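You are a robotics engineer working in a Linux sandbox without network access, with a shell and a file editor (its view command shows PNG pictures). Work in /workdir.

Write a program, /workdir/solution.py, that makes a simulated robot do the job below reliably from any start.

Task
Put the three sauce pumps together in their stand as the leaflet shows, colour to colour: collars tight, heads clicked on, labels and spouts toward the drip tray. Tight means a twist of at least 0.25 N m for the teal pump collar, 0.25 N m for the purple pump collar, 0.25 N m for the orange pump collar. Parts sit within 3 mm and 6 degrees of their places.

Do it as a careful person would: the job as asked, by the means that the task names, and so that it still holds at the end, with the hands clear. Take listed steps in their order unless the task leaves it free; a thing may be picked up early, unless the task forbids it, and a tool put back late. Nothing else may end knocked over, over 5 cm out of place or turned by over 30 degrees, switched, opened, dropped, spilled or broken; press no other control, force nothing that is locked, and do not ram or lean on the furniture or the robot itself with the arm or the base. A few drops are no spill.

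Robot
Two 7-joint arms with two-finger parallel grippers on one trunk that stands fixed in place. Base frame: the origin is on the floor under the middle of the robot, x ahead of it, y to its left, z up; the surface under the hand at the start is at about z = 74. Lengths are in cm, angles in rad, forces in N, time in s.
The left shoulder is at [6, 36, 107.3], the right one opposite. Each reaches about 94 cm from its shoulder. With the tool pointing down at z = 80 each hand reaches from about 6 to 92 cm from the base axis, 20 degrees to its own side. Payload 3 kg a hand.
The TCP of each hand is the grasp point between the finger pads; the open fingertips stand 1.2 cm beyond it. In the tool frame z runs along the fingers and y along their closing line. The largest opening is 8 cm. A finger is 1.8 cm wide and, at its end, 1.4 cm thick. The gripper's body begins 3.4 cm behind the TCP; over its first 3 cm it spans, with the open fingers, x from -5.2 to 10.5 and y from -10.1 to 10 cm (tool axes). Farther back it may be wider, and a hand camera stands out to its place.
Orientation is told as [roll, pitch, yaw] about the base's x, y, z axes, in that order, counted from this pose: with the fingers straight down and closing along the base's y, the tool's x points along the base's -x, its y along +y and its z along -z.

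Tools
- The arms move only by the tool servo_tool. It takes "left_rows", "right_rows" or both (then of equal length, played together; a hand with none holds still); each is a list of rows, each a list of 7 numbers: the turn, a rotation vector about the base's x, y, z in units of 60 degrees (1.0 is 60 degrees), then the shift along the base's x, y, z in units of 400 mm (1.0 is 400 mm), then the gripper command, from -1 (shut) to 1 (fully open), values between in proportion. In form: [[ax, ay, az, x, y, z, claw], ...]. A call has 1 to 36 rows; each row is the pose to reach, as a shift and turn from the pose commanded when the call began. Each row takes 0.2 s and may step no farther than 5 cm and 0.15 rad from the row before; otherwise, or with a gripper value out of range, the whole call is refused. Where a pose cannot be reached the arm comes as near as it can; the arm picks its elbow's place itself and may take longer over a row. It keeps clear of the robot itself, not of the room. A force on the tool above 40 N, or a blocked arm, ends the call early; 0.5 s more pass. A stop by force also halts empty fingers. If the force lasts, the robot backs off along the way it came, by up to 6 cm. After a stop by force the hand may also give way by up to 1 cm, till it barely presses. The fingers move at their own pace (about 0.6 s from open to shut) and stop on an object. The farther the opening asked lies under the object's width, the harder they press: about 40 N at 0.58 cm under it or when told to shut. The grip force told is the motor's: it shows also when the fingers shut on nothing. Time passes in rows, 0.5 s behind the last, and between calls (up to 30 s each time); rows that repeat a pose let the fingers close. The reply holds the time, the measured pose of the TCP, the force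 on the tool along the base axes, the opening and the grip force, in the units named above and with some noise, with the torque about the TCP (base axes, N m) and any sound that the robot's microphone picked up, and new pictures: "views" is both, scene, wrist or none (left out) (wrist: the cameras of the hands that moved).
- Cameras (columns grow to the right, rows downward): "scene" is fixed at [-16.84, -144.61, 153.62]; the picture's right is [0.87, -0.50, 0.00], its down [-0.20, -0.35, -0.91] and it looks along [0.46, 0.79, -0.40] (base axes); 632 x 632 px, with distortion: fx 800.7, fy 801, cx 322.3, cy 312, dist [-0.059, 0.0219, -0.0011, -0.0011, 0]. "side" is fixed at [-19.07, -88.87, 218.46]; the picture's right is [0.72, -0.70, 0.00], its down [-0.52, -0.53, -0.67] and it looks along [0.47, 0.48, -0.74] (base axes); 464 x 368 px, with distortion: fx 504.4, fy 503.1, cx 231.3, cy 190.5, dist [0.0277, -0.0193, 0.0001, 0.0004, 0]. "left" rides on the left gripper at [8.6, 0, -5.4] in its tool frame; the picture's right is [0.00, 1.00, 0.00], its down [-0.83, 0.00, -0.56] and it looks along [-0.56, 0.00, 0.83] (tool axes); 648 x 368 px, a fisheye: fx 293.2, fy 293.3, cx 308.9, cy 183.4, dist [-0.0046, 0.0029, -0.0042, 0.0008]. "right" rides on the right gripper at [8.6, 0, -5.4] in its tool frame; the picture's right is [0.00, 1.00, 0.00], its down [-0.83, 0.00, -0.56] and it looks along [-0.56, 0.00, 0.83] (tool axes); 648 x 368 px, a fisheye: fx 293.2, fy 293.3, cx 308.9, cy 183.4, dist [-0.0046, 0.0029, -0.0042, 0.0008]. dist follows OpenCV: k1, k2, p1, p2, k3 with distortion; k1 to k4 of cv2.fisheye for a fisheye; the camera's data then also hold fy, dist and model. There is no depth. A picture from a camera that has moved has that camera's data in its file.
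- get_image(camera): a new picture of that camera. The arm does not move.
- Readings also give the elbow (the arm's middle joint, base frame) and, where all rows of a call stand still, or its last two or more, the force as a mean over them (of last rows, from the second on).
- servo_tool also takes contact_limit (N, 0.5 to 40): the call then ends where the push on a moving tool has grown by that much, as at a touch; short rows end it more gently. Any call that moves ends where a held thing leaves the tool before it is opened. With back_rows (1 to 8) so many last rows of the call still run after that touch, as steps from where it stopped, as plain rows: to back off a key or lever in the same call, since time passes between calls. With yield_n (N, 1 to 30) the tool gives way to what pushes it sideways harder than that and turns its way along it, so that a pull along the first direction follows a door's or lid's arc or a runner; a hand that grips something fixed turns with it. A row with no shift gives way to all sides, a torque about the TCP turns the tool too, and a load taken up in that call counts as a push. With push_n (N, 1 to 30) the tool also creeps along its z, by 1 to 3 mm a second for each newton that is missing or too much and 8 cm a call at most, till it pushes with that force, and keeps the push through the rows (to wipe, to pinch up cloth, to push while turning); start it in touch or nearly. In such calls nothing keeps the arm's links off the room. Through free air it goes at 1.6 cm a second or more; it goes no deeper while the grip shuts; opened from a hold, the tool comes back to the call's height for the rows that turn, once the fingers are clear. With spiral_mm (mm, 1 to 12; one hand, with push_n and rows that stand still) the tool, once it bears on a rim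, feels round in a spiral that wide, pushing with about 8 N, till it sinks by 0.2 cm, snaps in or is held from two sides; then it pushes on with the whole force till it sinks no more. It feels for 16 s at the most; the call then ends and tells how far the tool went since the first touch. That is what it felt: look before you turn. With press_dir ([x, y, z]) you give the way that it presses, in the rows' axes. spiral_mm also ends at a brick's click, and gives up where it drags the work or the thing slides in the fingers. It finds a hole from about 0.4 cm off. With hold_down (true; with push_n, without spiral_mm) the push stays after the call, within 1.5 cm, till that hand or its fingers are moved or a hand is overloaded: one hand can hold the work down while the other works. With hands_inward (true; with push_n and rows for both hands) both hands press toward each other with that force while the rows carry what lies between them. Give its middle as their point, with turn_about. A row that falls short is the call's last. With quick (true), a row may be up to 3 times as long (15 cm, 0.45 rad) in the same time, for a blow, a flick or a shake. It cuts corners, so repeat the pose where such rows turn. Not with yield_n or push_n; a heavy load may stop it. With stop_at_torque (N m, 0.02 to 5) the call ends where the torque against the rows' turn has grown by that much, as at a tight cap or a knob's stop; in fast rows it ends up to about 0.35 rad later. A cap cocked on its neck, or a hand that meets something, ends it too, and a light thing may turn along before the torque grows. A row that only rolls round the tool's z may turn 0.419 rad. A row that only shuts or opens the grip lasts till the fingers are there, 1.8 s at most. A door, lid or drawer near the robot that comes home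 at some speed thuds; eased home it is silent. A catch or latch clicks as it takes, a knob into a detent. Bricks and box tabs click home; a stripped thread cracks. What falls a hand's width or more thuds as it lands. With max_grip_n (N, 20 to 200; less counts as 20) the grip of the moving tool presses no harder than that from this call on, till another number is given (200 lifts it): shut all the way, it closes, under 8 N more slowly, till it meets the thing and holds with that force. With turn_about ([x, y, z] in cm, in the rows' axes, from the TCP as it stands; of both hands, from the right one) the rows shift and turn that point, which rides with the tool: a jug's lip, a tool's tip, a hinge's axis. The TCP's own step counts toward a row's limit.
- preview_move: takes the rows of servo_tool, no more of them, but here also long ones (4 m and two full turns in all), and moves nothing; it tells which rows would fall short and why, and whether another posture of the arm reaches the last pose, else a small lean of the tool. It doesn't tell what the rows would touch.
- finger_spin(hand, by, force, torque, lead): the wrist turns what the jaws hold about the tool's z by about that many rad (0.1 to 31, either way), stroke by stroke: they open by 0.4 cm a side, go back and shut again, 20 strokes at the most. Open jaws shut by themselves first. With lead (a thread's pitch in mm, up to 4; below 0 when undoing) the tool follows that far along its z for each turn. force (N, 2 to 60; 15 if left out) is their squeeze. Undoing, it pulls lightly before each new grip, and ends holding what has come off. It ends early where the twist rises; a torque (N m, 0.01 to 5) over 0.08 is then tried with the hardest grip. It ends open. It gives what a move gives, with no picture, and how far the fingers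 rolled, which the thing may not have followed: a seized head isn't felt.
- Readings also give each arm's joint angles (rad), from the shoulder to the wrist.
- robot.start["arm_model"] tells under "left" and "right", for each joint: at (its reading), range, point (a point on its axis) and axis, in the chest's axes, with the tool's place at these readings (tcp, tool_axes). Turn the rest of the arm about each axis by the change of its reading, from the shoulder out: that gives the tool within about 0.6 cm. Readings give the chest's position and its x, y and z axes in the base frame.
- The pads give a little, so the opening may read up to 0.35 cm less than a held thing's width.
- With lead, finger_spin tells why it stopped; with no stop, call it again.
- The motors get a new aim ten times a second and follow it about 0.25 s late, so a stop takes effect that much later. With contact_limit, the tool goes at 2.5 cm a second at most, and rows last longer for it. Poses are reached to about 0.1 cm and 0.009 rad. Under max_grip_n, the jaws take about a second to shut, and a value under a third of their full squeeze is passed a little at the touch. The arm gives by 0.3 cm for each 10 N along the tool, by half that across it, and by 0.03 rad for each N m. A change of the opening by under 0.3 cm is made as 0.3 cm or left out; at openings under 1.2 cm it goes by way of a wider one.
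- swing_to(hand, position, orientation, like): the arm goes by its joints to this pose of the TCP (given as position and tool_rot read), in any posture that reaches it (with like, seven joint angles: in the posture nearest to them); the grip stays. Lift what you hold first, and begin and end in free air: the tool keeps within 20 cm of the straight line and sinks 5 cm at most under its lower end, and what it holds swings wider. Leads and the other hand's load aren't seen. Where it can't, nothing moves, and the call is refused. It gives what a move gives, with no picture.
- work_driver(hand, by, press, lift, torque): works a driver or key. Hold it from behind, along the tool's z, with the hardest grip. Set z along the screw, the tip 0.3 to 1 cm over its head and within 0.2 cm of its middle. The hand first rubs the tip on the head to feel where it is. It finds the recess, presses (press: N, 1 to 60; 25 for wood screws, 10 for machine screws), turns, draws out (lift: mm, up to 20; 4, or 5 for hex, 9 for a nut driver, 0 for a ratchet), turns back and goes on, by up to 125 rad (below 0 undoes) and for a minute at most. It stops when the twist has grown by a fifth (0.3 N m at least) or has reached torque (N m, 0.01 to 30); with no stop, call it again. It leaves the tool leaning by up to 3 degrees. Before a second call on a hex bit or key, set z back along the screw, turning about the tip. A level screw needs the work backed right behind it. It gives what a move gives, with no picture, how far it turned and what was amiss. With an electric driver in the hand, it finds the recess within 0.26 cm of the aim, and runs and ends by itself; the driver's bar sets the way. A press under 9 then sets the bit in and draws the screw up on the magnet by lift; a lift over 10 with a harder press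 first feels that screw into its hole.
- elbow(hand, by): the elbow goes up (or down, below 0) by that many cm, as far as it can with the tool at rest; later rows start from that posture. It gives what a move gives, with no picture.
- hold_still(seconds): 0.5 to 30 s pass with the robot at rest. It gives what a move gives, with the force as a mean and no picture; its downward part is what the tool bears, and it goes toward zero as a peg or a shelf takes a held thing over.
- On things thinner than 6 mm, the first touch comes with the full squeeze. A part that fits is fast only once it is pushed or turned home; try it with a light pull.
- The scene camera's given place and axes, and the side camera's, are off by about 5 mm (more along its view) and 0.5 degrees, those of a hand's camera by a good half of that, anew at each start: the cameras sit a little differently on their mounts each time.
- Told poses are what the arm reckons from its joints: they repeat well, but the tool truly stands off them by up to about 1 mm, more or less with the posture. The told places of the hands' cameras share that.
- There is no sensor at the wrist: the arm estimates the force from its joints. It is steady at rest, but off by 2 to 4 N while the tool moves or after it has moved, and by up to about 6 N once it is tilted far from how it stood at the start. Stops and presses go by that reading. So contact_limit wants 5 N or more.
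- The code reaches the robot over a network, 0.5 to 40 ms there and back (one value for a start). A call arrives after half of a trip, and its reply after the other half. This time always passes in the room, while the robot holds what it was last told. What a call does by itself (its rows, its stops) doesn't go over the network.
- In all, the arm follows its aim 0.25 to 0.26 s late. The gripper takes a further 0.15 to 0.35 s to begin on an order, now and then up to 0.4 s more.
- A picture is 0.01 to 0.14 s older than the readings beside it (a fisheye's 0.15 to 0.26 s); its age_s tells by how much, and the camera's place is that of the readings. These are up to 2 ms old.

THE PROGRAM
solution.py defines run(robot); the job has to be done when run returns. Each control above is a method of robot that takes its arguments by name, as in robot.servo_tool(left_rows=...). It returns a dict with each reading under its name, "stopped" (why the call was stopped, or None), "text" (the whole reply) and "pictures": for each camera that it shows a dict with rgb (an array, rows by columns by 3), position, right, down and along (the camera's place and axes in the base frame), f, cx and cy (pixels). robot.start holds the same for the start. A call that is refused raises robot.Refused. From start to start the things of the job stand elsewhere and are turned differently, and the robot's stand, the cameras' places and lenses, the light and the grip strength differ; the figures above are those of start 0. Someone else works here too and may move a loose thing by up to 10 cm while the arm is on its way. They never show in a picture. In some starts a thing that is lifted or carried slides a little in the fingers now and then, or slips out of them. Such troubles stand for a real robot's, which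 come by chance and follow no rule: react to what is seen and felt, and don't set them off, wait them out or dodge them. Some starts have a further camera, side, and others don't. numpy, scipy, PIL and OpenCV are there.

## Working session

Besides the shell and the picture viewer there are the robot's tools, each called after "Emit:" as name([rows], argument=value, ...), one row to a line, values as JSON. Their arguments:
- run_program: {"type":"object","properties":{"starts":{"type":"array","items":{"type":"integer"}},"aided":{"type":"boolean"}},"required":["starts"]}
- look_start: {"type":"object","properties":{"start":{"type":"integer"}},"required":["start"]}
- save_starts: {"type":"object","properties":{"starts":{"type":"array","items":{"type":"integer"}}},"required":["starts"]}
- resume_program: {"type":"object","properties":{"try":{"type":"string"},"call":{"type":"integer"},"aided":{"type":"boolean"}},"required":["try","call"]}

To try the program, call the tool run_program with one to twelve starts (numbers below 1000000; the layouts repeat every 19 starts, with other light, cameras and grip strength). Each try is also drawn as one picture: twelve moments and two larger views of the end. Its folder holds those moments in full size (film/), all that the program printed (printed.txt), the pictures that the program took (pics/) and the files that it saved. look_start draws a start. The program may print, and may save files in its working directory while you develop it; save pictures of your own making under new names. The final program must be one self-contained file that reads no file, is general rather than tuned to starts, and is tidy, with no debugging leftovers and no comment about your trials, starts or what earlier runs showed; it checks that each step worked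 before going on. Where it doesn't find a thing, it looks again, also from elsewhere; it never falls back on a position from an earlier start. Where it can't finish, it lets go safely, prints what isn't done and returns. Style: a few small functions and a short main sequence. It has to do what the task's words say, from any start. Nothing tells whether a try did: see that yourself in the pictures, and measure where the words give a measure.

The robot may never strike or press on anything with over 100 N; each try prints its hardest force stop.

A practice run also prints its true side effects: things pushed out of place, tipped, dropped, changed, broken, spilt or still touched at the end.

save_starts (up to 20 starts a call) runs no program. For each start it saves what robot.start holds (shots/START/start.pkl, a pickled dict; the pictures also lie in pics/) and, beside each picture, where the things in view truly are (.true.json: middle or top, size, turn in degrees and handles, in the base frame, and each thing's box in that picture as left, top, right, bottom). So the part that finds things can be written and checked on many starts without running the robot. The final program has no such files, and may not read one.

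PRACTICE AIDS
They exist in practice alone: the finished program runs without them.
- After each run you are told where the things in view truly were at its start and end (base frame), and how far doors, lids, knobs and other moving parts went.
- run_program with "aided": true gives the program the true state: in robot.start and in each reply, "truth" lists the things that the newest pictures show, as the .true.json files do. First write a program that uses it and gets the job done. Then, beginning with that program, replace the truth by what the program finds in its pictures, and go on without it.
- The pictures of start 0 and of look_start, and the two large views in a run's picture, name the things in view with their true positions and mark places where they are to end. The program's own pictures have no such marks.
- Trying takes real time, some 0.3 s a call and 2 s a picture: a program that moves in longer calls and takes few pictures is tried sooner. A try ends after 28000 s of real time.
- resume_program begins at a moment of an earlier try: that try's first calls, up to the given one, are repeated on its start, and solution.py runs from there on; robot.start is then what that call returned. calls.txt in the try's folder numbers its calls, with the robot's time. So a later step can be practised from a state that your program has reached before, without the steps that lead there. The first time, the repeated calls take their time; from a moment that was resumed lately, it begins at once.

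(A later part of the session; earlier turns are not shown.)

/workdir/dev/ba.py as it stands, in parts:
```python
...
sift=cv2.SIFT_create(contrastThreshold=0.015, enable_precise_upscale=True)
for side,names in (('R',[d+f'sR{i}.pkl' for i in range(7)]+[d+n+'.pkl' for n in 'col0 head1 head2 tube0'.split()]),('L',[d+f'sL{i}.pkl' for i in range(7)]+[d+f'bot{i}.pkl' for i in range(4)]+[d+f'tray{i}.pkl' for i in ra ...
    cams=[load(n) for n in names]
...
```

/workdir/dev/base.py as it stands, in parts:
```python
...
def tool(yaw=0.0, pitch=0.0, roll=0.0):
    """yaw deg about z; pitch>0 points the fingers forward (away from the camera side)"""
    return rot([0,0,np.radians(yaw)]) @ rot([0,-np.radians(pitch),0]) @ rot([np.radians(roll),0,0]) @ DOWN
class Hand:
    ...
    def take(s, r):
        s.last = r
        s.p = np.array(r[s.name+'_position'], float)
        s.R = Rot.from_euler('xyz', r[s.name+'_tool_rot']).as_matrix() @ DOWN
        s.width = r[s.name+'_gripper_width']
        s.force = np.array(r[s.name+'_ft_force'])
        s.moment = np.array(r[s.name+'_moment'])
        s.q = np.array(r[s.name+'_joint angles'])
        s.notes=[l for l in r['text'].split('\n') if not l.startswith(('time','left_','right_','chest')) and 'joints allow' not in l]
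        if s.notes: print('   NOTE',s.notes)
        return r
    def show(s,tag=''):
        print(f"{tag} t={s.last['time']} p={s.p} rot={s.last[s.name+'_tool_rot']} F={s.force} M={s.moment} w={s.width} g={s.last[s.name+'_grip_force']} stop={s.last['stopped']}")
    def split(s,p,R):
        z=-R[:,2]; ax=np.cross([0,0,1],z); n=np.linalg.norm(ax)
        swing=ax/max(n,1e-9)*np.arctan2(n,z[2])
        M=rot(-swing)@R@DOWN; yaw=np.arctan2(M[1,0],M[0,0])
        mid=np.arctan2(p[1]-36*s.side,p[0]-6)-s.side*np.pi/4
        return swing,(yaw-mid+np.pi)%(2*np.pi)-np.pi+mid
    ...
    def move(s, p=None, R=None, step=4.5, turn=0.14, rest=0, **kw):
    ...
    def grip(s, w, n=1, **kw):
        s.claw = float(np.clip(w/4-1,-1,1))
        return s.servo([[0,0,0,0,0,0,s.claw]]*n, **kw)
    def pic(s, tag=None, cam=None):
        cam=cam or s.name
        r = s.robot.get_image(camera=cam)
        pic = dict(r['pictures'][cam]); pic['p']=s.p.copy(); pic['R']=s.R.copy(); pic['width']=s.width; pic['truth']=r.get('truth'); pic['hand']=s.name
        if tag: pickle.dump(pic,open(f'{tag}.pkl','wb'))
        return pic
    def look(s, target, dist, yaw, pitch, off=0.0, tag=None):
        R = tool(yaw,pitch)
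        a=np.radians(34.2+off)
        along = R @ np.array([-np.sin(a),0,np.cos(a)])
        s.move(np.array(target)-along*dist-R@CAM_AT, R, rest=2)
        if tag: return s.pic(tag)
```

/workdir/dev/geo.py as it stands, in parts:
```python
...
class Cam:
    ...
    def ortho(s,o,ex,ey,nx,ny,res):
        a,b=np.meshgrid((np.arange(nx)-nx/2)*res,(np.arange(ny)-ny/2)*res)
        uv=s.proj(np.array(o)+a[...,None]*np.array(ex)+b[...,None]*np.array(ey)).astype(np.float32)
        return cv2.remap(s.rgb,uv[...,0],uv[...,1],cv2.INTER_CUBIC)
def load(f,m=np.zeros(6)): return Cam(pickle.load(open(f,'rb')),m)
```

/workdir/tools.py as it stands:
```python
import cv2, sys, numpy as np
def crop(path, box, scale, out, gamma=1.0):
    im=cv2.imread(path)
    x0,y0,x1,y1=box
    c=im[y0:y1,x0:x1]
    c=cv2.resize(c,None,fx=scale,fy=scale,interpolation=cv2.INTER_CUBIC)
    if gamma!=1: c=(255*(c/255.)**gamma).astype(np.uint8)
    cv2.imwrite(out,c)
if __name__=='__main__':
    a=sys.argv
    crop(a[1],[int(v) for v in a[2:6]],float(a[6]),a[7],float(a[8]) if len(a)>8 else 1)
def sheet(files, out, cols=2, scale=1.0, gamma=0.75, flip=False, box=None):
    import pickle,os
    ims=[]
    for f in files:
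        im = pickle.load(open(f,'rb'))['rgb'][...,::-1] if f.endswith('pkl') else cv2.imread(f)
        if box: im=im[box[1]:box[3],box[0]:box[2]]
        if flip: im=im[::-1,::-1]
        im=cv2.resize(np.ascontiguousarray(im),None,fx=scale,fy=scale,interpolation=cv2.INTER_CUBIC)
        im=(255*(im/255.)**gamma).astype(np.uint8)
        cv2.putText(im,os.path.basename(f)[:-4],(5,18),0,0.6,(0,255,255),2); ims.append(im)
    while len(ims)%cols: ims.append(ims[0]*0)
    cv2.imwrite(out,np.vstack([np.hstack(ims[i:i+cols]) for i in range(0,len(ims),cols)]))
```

Emit:
run_program(starts=[0])

```text
start 0: the program ran to its end; ended at 78 s after 50 calls; force stops 1, the hardest at 40 N; side effects: none; picture: runs/006_start0/film.png
truly, at the start (base frame, cm): teal tasting bottle middle [81.6, 28.6, 80.6], turned 94.0 degrees; teal pump tube middle [77.8, -46.8, 82.8], turned 90.0 degrees; purple tasting bottle middle [79.7, 10.5, 80.6], turned 163.0 degrees; purple pump tube middle [77.8, -31.2, 82.8], turned 90.0 degrees; orange tasting bottle middle [67.3, 24.1, 80.6], turned 100.0 degrees; orange pump tube middle [77.8, -39.0, 82.8], turned 90.0 degrees; steel drip tray middle [56.4, 25.3, 76.0], turned 111.0 degrees; teal pump collar middle [69.8, -39.0, 76.2], turned 90.0 degrees; teal pump head middle [58.9, -31.2, 76.5], turned -90.0 degrees; purple pump collar middle [67.7, -47.4, 76.2], turned 146.0 degrees; purple pump head middle [56.8, -37.5, 76.5], turned -132.0 degrees; orange pump collar middle [70.7, -32.5, 76.2], turned 126.0 degrees; orange pump head middle [59.0, -46.8, 76.5], turned -90.0 degrees; grey bottle board middle [68.1, 20.5, 74.6], turned -89.0 degrees; grey parts board middle [67.3, -39.0, 79.6], turned -90.0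 degrees; pump stand middle [67.0, -9.0, 75.5], turned -90.0 degrees
truly, at the end (base frame, cm): teal tasting bottle middle [81.6, 28.6, 80.6], turned 94.0 degrees; teal pump tube middle [77.8, -46.8, 82.8], turned 90.0 degrees; purple tasting bottle middle [79.7, 10.5, 80.6], turned 163.0 degrees; purple pump tube middle [77.8, -31.2, 82.8], turned 90.0 degrees; orange tasting bottle middle [67.3, 24.1, 80.6], turned 100.0 degrees; orange pump tube middle [77.8, -39.0, 82.8], turned 90.0 degrees; steel drip tray middle [56.4, 25.3, 76.0], turned 111.0 degrees; teal pump collar middle [69.8, -39.0, 76.2], turned 90.0 degrees; teal pump head middle [58.9, -31.2, 76.5], turned -90.0 degrees; purple pump collar middle [67.7, -47.4, 76.2], turned 146.0 degrees; purple pump head middle [56.8, -37.5, 76.5], turned -132.0 degrees; orange pump collar middle [70.7, -32.5, 76.2], turned 126.0 degrees; orange pump head middle [59.0, -46.8, 76.5], turned -90.0 degrees; pump stand middle [67.0, -9.0, 75.5], turned -90.0 degrees; grey parts board middle [67.3, -39.0, 79.6], turned -90.0 degrees
   NOTE ['stops so far: 1, the hardest at 40 N', 'stopped in row 6 (right hand): the force on the tool passed its limit at 40 N (the readings are from after the stop); the commanded pose is now the measured one']
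STOP t=18.0 p=[ 72.57 -38.58  85.61] rot=[0.0, 0.153, -0.007] F=[-1.4  0.7  3.1] M=[-0.13 -0.28  0.1 ] w=8.01 g=0.1 stop=stopped in row 6 (right hand): the force on the tool passed its limit at 40 N (the readings are from after the stop); the commanded pose is now the measured one
   NOTE ['stops so far: 1, the hardest at 40 N']
   NOTE ['stops so far: 1, the hardest at 40 N']
   NOTE ['stops so far: 1, the hardest at 40 N']
   NOTE ['left hand out of reach, approached as far as the arm can: row 14 (row 14: the arm is stretched; short by 2.2 cm and 0.017 rad)', 'stops so far: 1, the hardest at 40 N']
   NOTE ['left hand out of reach, approached as far as the arm can: row 1 (row 1: the arm is stretched; short by 2.1 cm and 0.017 rad)', 'stops so far: 1, the hardest at 40 N']
   NOTE ['left hand out of reach, approached as far as the arm can: row 1 (row 1: the arm is stretched; short by 2.0 cm and 0.017 rad)', 'stops so far: 1, the hardest at 40 N']
   NOTE ['left hand out of reach, approached as far as the arm can: row 1 (row 1: the arm is stretched; short by 2.0 cm and 0.017 rad)', 'stops so far: 1, the hardest at 40 N']
   NOTE ['stops so far: 1, the hardest at 40 N']
   NOTE ['stops so far: 1, the hardest at 40 N']
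   NOTE ['stops so far: 1, the hardest at 40 N']
   NOTE ['stops so far: 1, the hardest at 40 N']
   NOTE ['stops so far: 1, the hardest at 40 N']
   NOTE ['stops so far: 1, the hardest at 40 N']
   NOTE ['stops so far: 1, the hardest at 40 N']
   NOTE ['stops so far: 1, the hardest at 40 N']
   NOTE ['stops so far: 1, the hardest at 40 N']
   NOTE ['stops so far: 1, the hardest at 40 N']
   NOTE ['stops so far: 1, the hardest at 40 N']
 t=64.1 p=[ 55.13 -11.95 108.06] rot=[-0.004, 0.004, 1.57] F=[-0.1 -1.3  0. ] M=[ 0.09 -0.04  0.02] w=8.01 g=0.1 stop=None
   NOTE ['stops so far: 1, the hardest at 40 N']
   NOTE ['stops so far: 1, the hardest at 40 N']
   NOTE ['stops so far: 1, the hardest at 40 N']
   NOTE ['stops so far: 1, the hardest at 40 N']
```

```bash
cd /workdir; python3 -c "
from tools import *
d='runs/006_start0/'
sheet([d+f'{i}.pkl' for i in 'grip0 grip1 grip2 grip3 grip4 tube1'.split()],'tmp/a.png',3,1.7,flip=True,box=(130,0,490,368))
"
```

```text
(no output)
```

View /workdir/tmp/a.png

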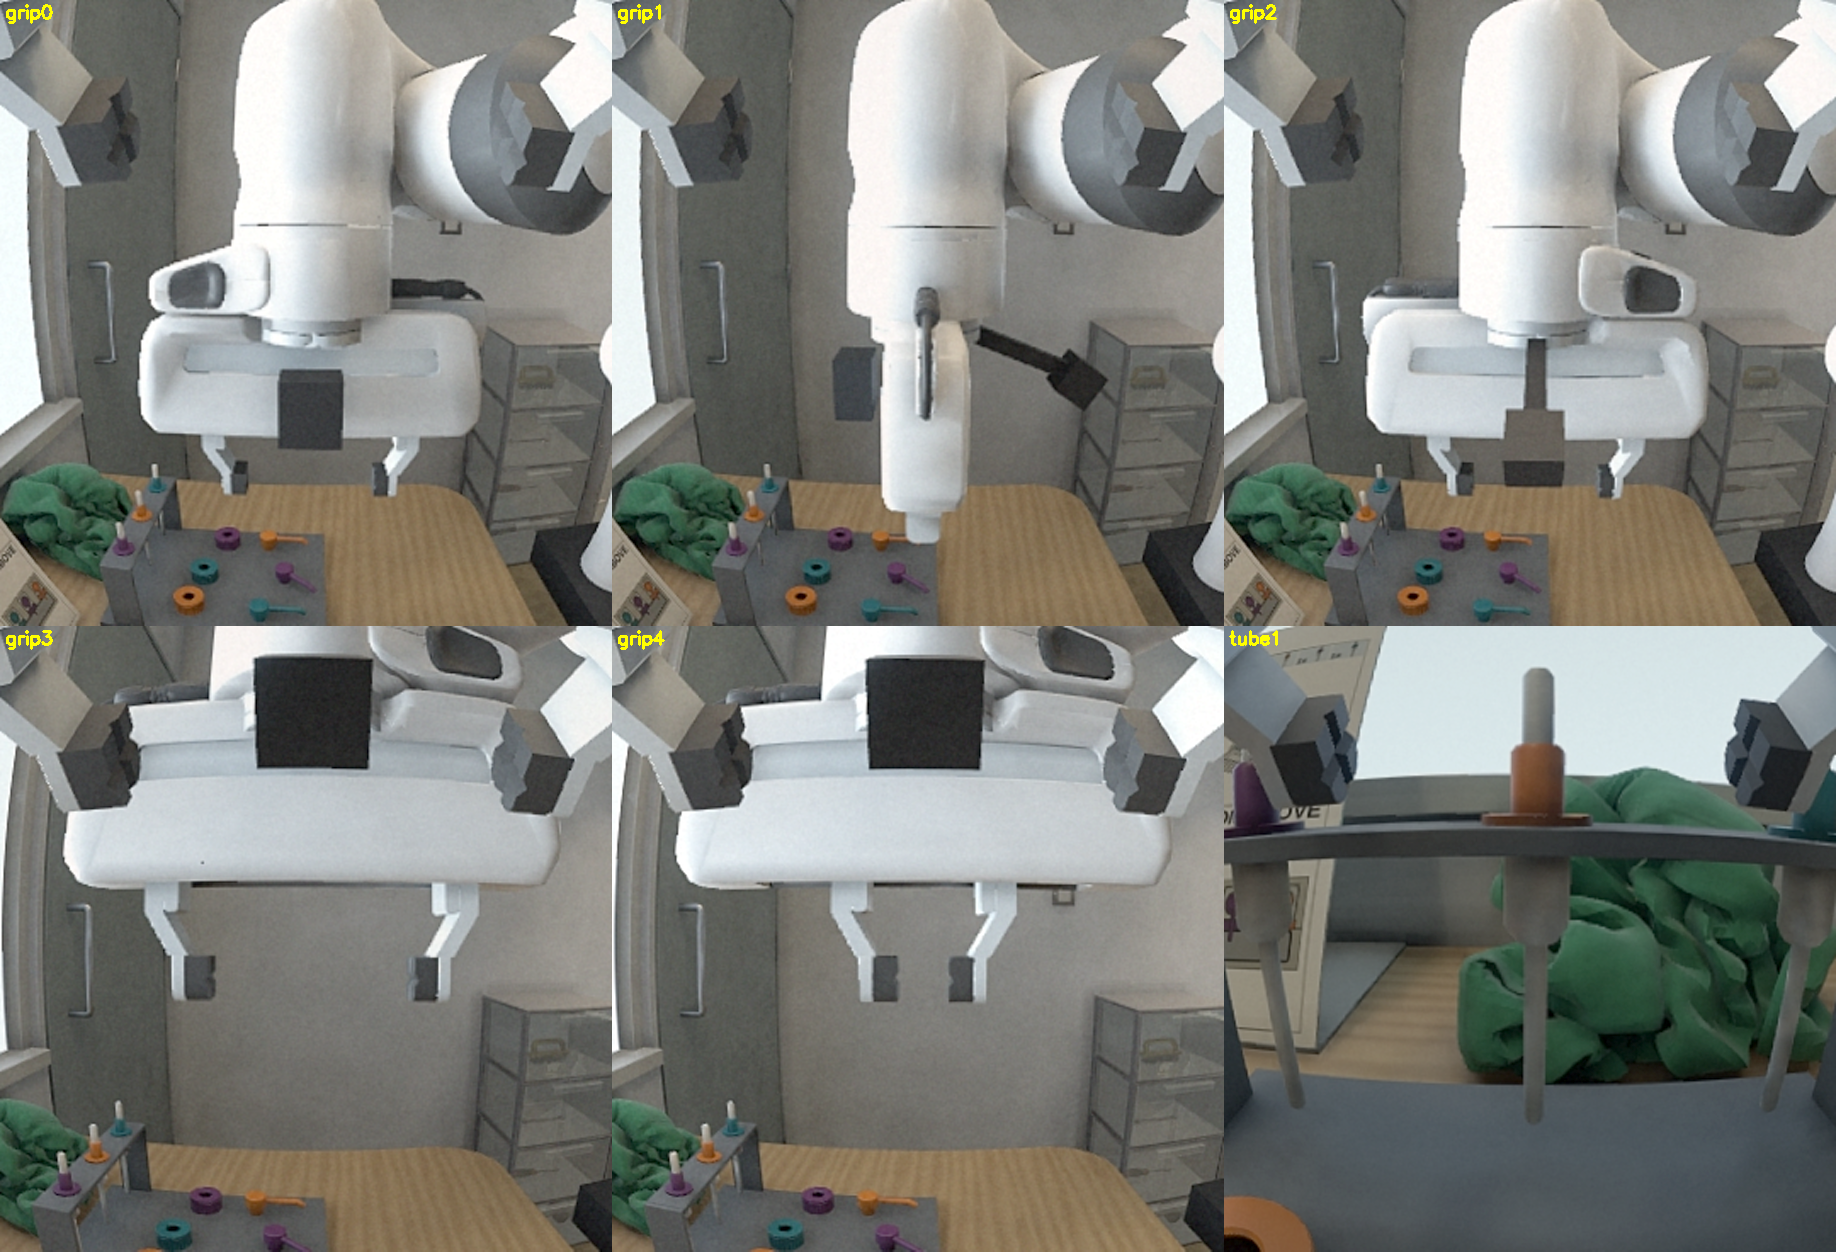

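```bash
cd /workdir/dev; cat > meas.py <<'EOF'
from geo import *
def grid(c,o,ex,ey,w,h,res,gamma=0.7,gain=1.0):
    nx,ny=int(w/res),int(h/res)
    im=c.ortho(o,ex,-np.array(ey,float),nx,ny,res)[...,::-1].copy()
    im=np.clip(255*gain*(im/255.)**gamma,0,255).astype(np.uint8)
    for i in range(-int(w/2),int(w/2)+1):
        x=int(round(nx/2+i/res)); cv2.putText(im,str(i),(x-5,14),0,0.45,(0,0,255))
        for j in range(-int(h/2),int(h/2)+1):
            y=int(round(ny/2-j/res)); cv2.drawMarker(im,(x,y),(0,0,255),0,5,1)
            if i==0: cv2.putText(im,str(j),(2,y+4),0,0.45,(0,0,255))
    return im
def hs(ims):
    h=max(i.shape[0] for i in ims); return np.hstack([np.pad(i,((0,h-i.shape[0]),(0,4),(0,0))) for i in ims])
def vs(ims):
    w=max(i.shape[1] for i in ims); return np.vstack([np.pad(i,((0,4),(0,w-i.shape[1]),(0,0))) for i in ims])
mR=np.load('/workdir/tmp/mountR.npy');mL=np.load('/workdir/tmp/mountL.npy')
EOF
sed -i "s#\[d+f'sL{i}.pkl' for i in range(7)\]+#[d+f'sL{i}.pkl' for i in (0,1,4,6)]+glob.glob('/workdir/runs/006_start0/sL*.pkl')+glob.glob('/workdir/runs/006_start0/tray*.pkl')+#; s#\[d+f'tray{i}.pkl' for i in range(4)\]#[d+f'tray{i}.pkl' for i in (0,3)]#" ba.py; python3 ba.py
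cat > m2.py <<'EOF'
from meas import *
d5,d6='../runs/005_start0/','../runs/006_start0/'
a=grid(load(d6+'tube1.pkl',mR),[77.8,-39,83],[0,-1,0],[0,0,1],5,14,0.0125)
b=grid(load(d5+'head2.pkl',mR),[58.9,-31.2,76.2],[-1,0,0],[0,0,1],9,5,0.0125)
c=grid(load(d6+'col0.pkl',mR),[69.8,-39,77.2],[0,-1,0],[1,0,0],6,5,0.0125)
e=grid(load(d6+'head0.pkl',mR),[58.9,-31.2,77.8],[-1,0,0],[0,-1,0],9,4,0.0125)
p,R=pickle.load(open(d6+'grip2p.pkl','rb'))
f=grid(load(d6+'grip4.pkl',mL),p+R[:,0]*0.9-R[:,2],R[:,1],-R[:,2],8,6,0.0125)
p,R=pickle.load(open(d6+'grip1p.pkl','rb'))
g=grid(load(d6+'grip1.pkl',mL),p-R[:,2]*7,R[:,0],-R[:,2],24,22,0.036)
cv2.imwrite('../tmp/a.png',hs([a,vs([b,e,c]),vs([f,g])]))
EOF
python3 m2.py
```

```text
R 4284 0.9456738180061804 0.20164179967337886 [0.289 0.228 0.706] [-0.059 -0.151 -0.094]
L 3871 1.3475401699567193 0.3011632727443547 [0.163 0.151 0.194] [-0.086  0.251 -0.519]
```

View /workdir/tmp/a.png

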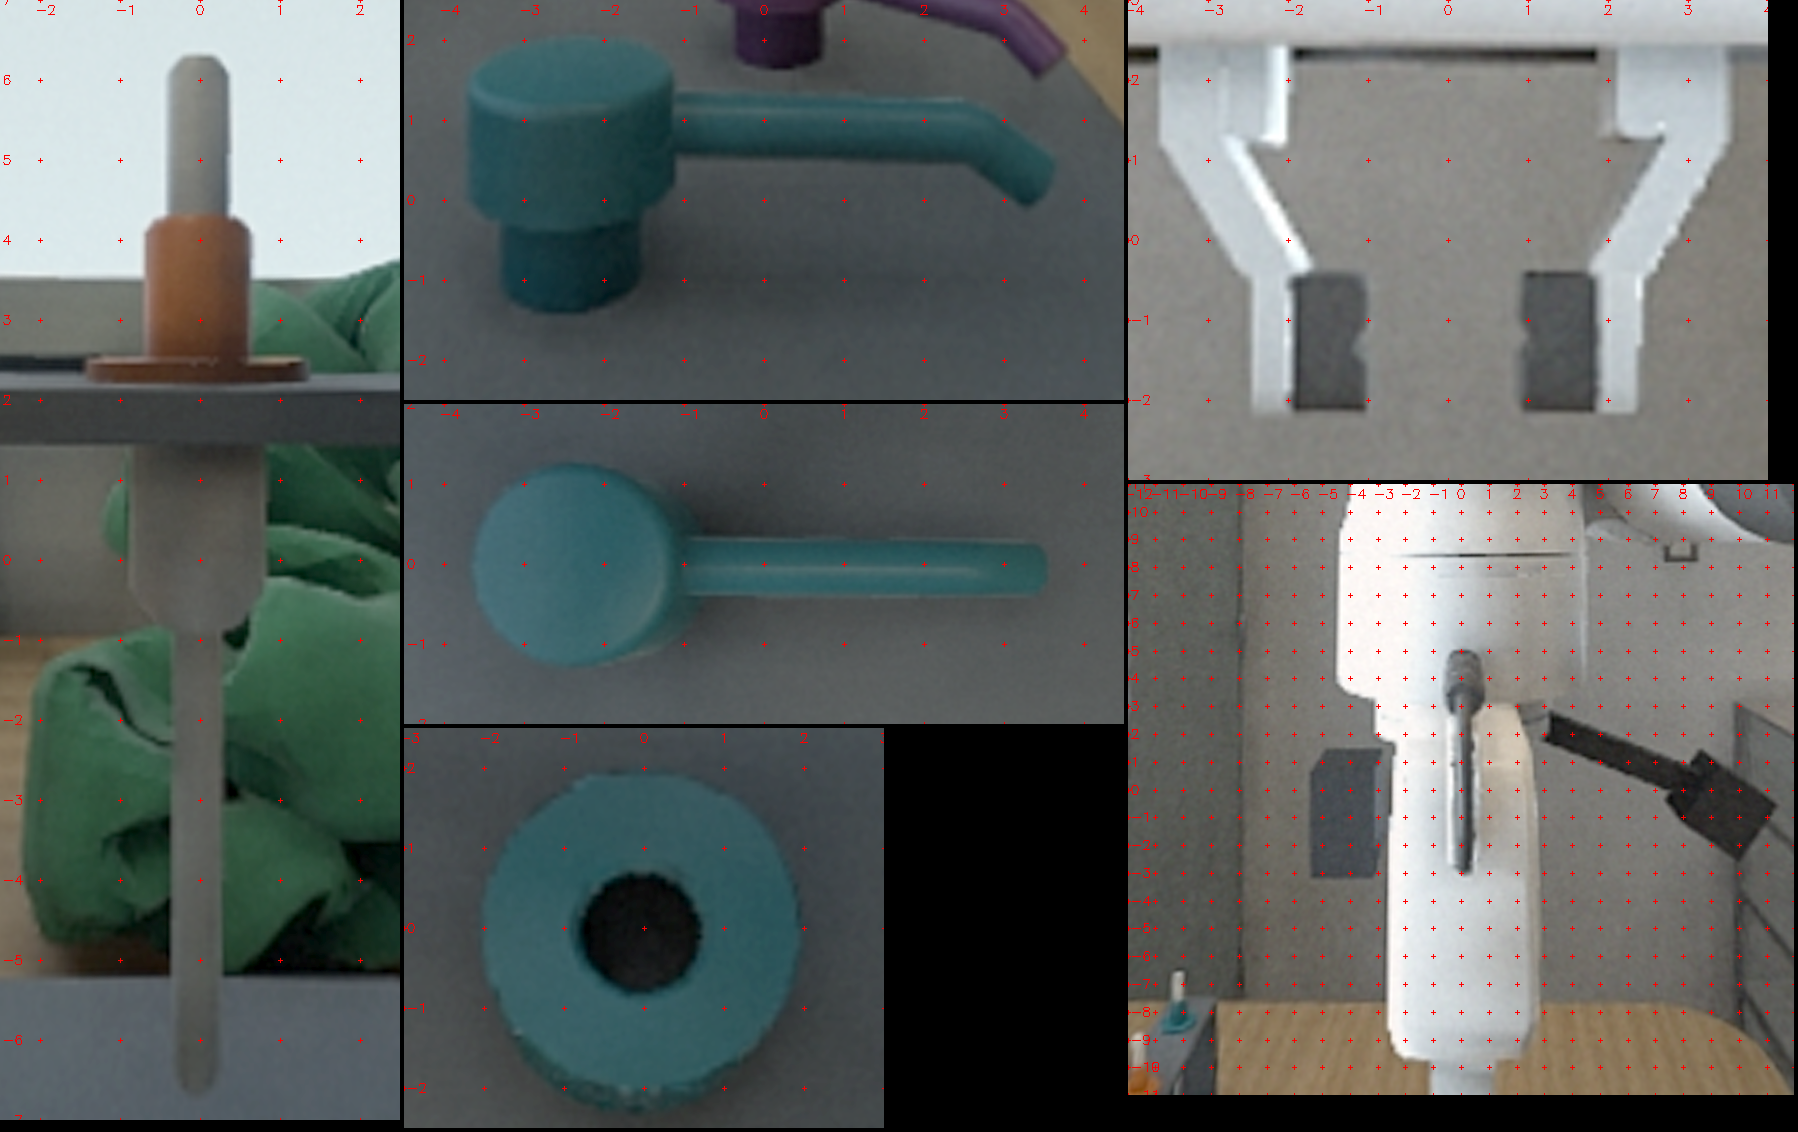

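```bash
cd /workdir/dev; cat > m3.py <<'EOF'
from meas import *
d5,d6='../runs/005_start0/','../runs/006_start0/'
n=np.array([np.cos(np.radians(10)),np.sin(np.radians(10)),0]); t=np.cross([0,0,1],n); o=np.array([67.3,24.1,75.2]); Z=np.array([0,0,1.])
def st(im):
    f=im.astype(float); lo,hi=np.percentile(f,[1,99]); return np.clip((f-lo)/(hi-lo)*255,0,255).astype(np.uint8)
a=grid(load(d5+'bot3.pkl',mL),o+n*2.6+Z*5,t,Z,7,12,0.02)
b=grid(load(d5+'bot1.pkl',mL),o+Z*6,-t,Z,7,14,0.02)
b2=grid(load(d5+'bot1.pkl',mL),o+n*2.6+Z*5,-t,Z,7,12,0.02)
b3=grid(load(d5+'bot1.pkl',mL),o-n*2.6+Z*5,-t,Z,7,12,0.02)
c=grid(load(d5+'bot0.pkl',mL),o+Z*10.8,-t,n,7,7,0.02)
e=grid(load(d5+'bot0.pkl',mL),o+Z*0,-t,n,7,7,0.02)
n=np.array([np.cos(np.radians(21)),np.sin(np.radians(21)),0]); t=np.cross([0,0,1],n)
f=grid(load(d6+'tray0.pkl',mL),[56.4,25.3,76.8],-t,n,24,7,0.02)
cv2.imwrite('../tmp/a.png',vs([hs([st(a),st(b),st(b2),st(b3),vs([st(c),st(e)])]),f]))
EOF
python3 m3.py
```

```text
(no output)
```

View /workdir/tmp/a.png

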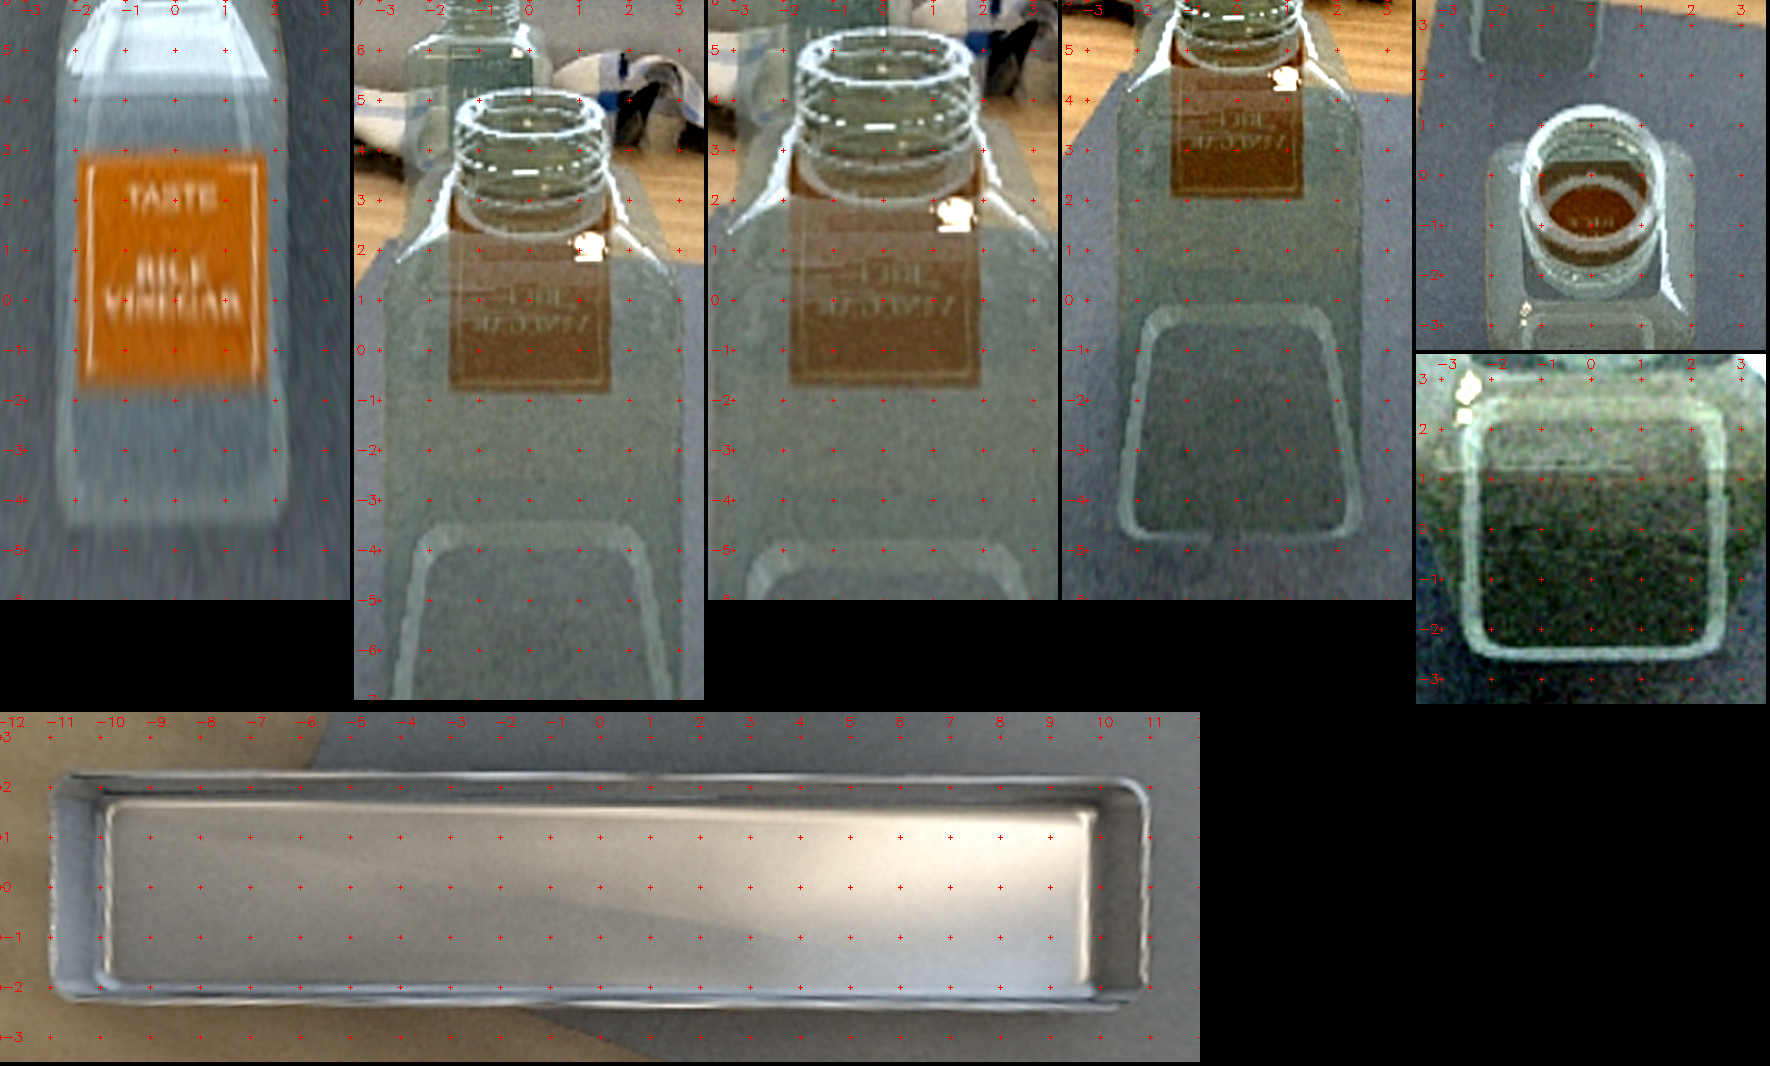

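```bash
cd /workdir; sed -i "s/and 'joints allow' not in l\]/and 'joints allow' not in l and 'stops so far' not in l]/" dev/base.py
cat > dev/ex4.py <<'EOF'
def run(robot):
    L,H = Hand(robot,'left'),Hand(robot,'right')
    T={t['name']:t for t in robot.start['truth']}
    C=lambda n:np.array(T[n]['centre'])
    Z=np.array([0,0,1.])
    S=C('pump stand'); S[2]=74
    H.move([45,-50,105])
    # tray
    a=np.radians(T['steel drip tray']['yaw']-90); n=np.array([np.cos(a),np.sin(a),0])
    g=C('steel drip tray')-2.3*n+Z*1.2; R=tool(np.degrees(a)-90)
    L.claw=-0.5; L.move(g+Z*12,R); L.move(g+Z*2,R); L.move(g,R,step=1); L.show('at tray'); L.grip(0); L.show('gripped')
    L.move(g+Z*14,R,rest=2); L.show('lifted'); L.pic('tray_hand')
    R=tool(-90); g=S+[-3.55-2.3,0,2.6]
    L.move(g+Z*14,R); L.move(g+Z*3,R); L.move(g+Z*2,R,rest=2); L.show('over bay'); L.pic('tray_over')
    L.move(g-Z*0.5,R,step=0.2,contact_limit=6); L.show('down')
    L.grip(1.6); L.show('open'); L.move(L.p+Z*10,rest=2); L.pic('tray_done')
    P={c:S+[3.1,y,0] for c,y in (('teal',8.5),('purple',0),('orange',-8.5))}
    for c,k in (('orange',180),('purple',90),('teal',180)):
        t=T[c+' tasting bottle']; g=C(c+' tasting bottle')+Z*2.35
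        # k: hand yaw less the yaw at which the label faces the camera
        R=tool(t['yaw']+90-k); L.claw=1
        L.move([*L.p[:2],98]); L.move([*g[:2],98],R); L.move(g+Z*5,R); L.move(g,R,step=1.5); L.grip(0); L.show('bottle gripped')
        L.move([*g[:2],97],R,rest=2); L.show('lifted');L.pic(f'b_{c}')
        R=tool(-k); g=P[c]+Z*(0.7+7.75)
        L.move([*g[:2],97],R); L.move(g+Z*3.5,R); L.move(g+Z*3,R,rest=2); L.show('over'); L.pic(f'b_{c}_over')
        L.move(g-Z*0.6,R,step=0.3,contact_limit=8); L.show('down')
        L.grip(6.2); L.move(L.p+Z*8)
    L.move([45,45,105],tool())
    H.look(P['purple']+Z*10,22,0,0,-10,tag='bottles'); print(H.pic()['truth'])
EOF
cat dev/base.py dev/ex4.py > solution.py
```

```text
(no output)
```

Emit:
run_program(starts=[0], aided=true)

```text
start 0: the program ran to its end; ended at 103 s after 76 calls; force stops 0; side effects: none; picture: runs/007_start0/film.png
truly, at the start (base frame, cm): teal tasting bottle middle [81.6, 28.6, 80.6], turned 94.0 degrees; teal pump tube middle [77.8, -46.8, 82.8], turned 90.0 degrees; purple tasting bottle middle [79.7, 10.5, 80.6], turned 163.0 degrees; purple pump tube middle [77.8, -31.2, 82.8], turned 90.0 degrees; orange tasting bottle middle [67.3, 24.1, 80.6], turned 100.0 degrees; orange pump tube middle [77.8, -39.0, 82.8], turned 90.0 degrees; steel drip tray middle [56.4, 25.3, 76.0], turned 111.0 degrees; teal pump collar middle [69.8, -39.0, 76.2], turned 90.0 degrees; teal pump head middle [58.9, -31.2, 76.5], turned -90.0 degrees; purple pump collar middle [67.7, -47.4, 76.2], turned 146.0 degrees; purple pump head middle [56.8, -37.5, 76.5], turned -132.0 degrees; orange pump collar middle [70.7, -32.5, 76.2], turned 126.0 degrees; orange pump head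 middle [59.0, -46.8, 76.5], turned -90.0 degrees; grey bottle board middle [68.1, 20.5, 74.6], turned -89.0 degrees; grey parts board middle [67.3, -39.0, 79.6], turned -90.0 degrees; pump stand middle [67.0, -9.0, 75.5], turned -90.0 degrees
truly, at the end (base frame, cm): teal tasting bottle middle [70.2, -0.5, 80.4], turned -90.0 degrees; teal pump tube middle [77.8, -46.8, 82.8], turned 90.0 degrees; purple tasting bottle middle [70.2, -9.0, 80.4], turned -90.0 degrees; purple pump tube middle [77.8, -31.2, 82.8], turned 90.0 degrees; orange tasting bottle middle [69.0, -14.7, 82.4], turned -81.0 degrees; orange pump tube middle [77.8, -39.0, 82.8], turned 90.0 degrees; steel drip tray middle [60.6, 21.9, 76.0], turned 111.0 degrees; teal pump collar middle [69.8, -39.0, 76.2], turned 90.0 degrees; teal pump head middle [58.9, -31.2, 76.5], turned -90.0 degrees; purple pump collar middle [67.7, -47.4, 76.2], turned 146.0 degrees; purple pump head middle [56.8, -37.5, 76.5], turned -132.0 degrees; orange pump collar middle [70.7, -32.5, 76.2], turned 126.0 degrees; orange pump head middle [59.0, -46.8, 76.5], turned -90.0 degrees; pump stand middle [67.0, -9.0, 75.5], turned -90.0 degrees; pump leaflet middle [94.8, -7.4, 87.3], turned -90.0 degrees; grey parts board middle [67.3, -39.0, 79.6], turned -90.0 degrees
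19 -0.49 82.72] rot=[0.003, -0.004, 3.138] F=[-0.1 -0.2 -0.3] M=[ 0.19  0.18 -0.04] w=5.18 g=40.0 stop=stopped in row 12 (left hand): the force on the tool changed by as much as was asked; the commanded pose now lies on the row's line, as far along as the tool got
[{'name': 'teal tasting bottle', 'centre': [70.2, -0.5, 80.4], 'size': [5.2, 5.2, 10.8], 'yaw': -90.0, 'tilt': 0, 'foot_top_z': [75.0, 85.8]}, {'name': 'teal pump tube', 'centre': [77.8, -46.8, 82.8], 'size': [2.8, 2.8, 12.8], 'yaw': 90.0, 'tilt': 0, 'foot_top_z': [76.4, 89.2]}, {'name': 'purple tasting bottle', 'centre': [70.2, -9.0, 80.4], 'size': [5.2, 5.2, 10.8], 'yaw': -90.0, 'tilt': 0, 'foot_top_z': [75.0, 85.8]}, {'name': 'purple pump tube', 'centre': [77.8, -31.2, 82.8], 'size': [2.8, 2.8, 12.8], 'yaw': 90.0, 'tilt': 0, 'foot_top_z': [76.4, 89.2]}, {'name': 'orange tasting bottle', 'centre': [69.0, -14.7, 82.4], 'size': [5.2, 5.2, 10.8], 'yaw': -81.0, 'tilt': 0, 'foot_top_z': [77.0, 87.8]}, {'name': 'orange pump tube', 'centre': [77.8, -39.0, 82.8], 'size': [2.8, 2.8, 12.8], 'yaw': 90.0, 'tilt': 0, 'foot_top_z': [76.4, 89.2]}, {'name': 'steel drip tray', 'centre': [60.6, 21.9, 76.0], 'size': [22.0, 4.7, 1.6], 'yaw': 111.0, 'tilt': 0, 'foot_top_z': [75.2, 76.8]}, {'name': 'teal pump collar', 'centre': [69.8, -39.0, 76.2], 'size': [4.0, 3.9, 2.0], 'yaw': 90.0, 'tilt': 0, 'foot_top_z': [75.2, 77.2]}, {'name': 'teal pump head', 'centre': [58.9, -31.2, 76.5], 'size': [2.6, 7.3, 2.6], 'yaw': -90.0, 'tilt': 0, 'foot_top_z': [75.2, 77.8]}, {'name': 'purple pump collar', 'centre': [67.7, -47.4, 76.2], 'size': [4.0, 3.9, 2.0], 'yaw': 146.0, 'tilt': 0, 'foot_top_z': [75.2, 77.2]}, {'name': 'purple pump head', 'centre': [56.8, -37.5, 76.5], 'size': [2.6, 7.3, 2.6], 'yaw': -132.0, 'tilt': 0, 'foot_top_z': [75.2, 77.8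]}, {'name': 'orange pump collar', 'centre': [70.7, -32.5, 76.2], 'size': [4.0, 3.9, 2.0], 'yaw': 126.0, 'tilt': 0, 'foot_top_z': [75.2, 77.2]}, {'name': 'orange pump head', 'centre': [59.0, -46.8, 76.5], 'size': [2.6, 7.3, 2.6], 'yaw': -90.0, 'tilt': 0, 'foot_top_z': [75.2, 77.8]}, {'name': 'pump stand', 'centre': [67.0, -9.0, 75.5], 'size': [25.0, 13.8, 3.0], 'yaw': -90.0, 'tilt': 0, 'foot_top_z': [74.0, 77.0]}, {'name': 'pump leaflet', 'centre': [94.8, -7.4, 87.3], 'size': [42.0, 19.3, 26.5], 'yaw': -90.0, 'tilt': 0, 'foot_top_z': [74.0, 100.5]}, {'name': 'grey parts board', 'centre': [67.3, -39.0, 79.6], 'size': [24.0, 29.0, 11.2], 'yaw': -90.0, 'tilt': 0, 'foot_top_z': [74.0, 85.2]}]
```

```bash
cd /workdir; python3 -c "
from tools import *
d='runs/007_start0/'
sheet([d+f'{i}.pkl' for i in 'tray_hand tray_over tray_done b_orange b_orange_over b_purple_over b_teal b_teal_over bottles'.split()],'tmp/a.png',3,1.3,flip=True,box=(80,0,540,368))
"
```

```text
(no output)
```

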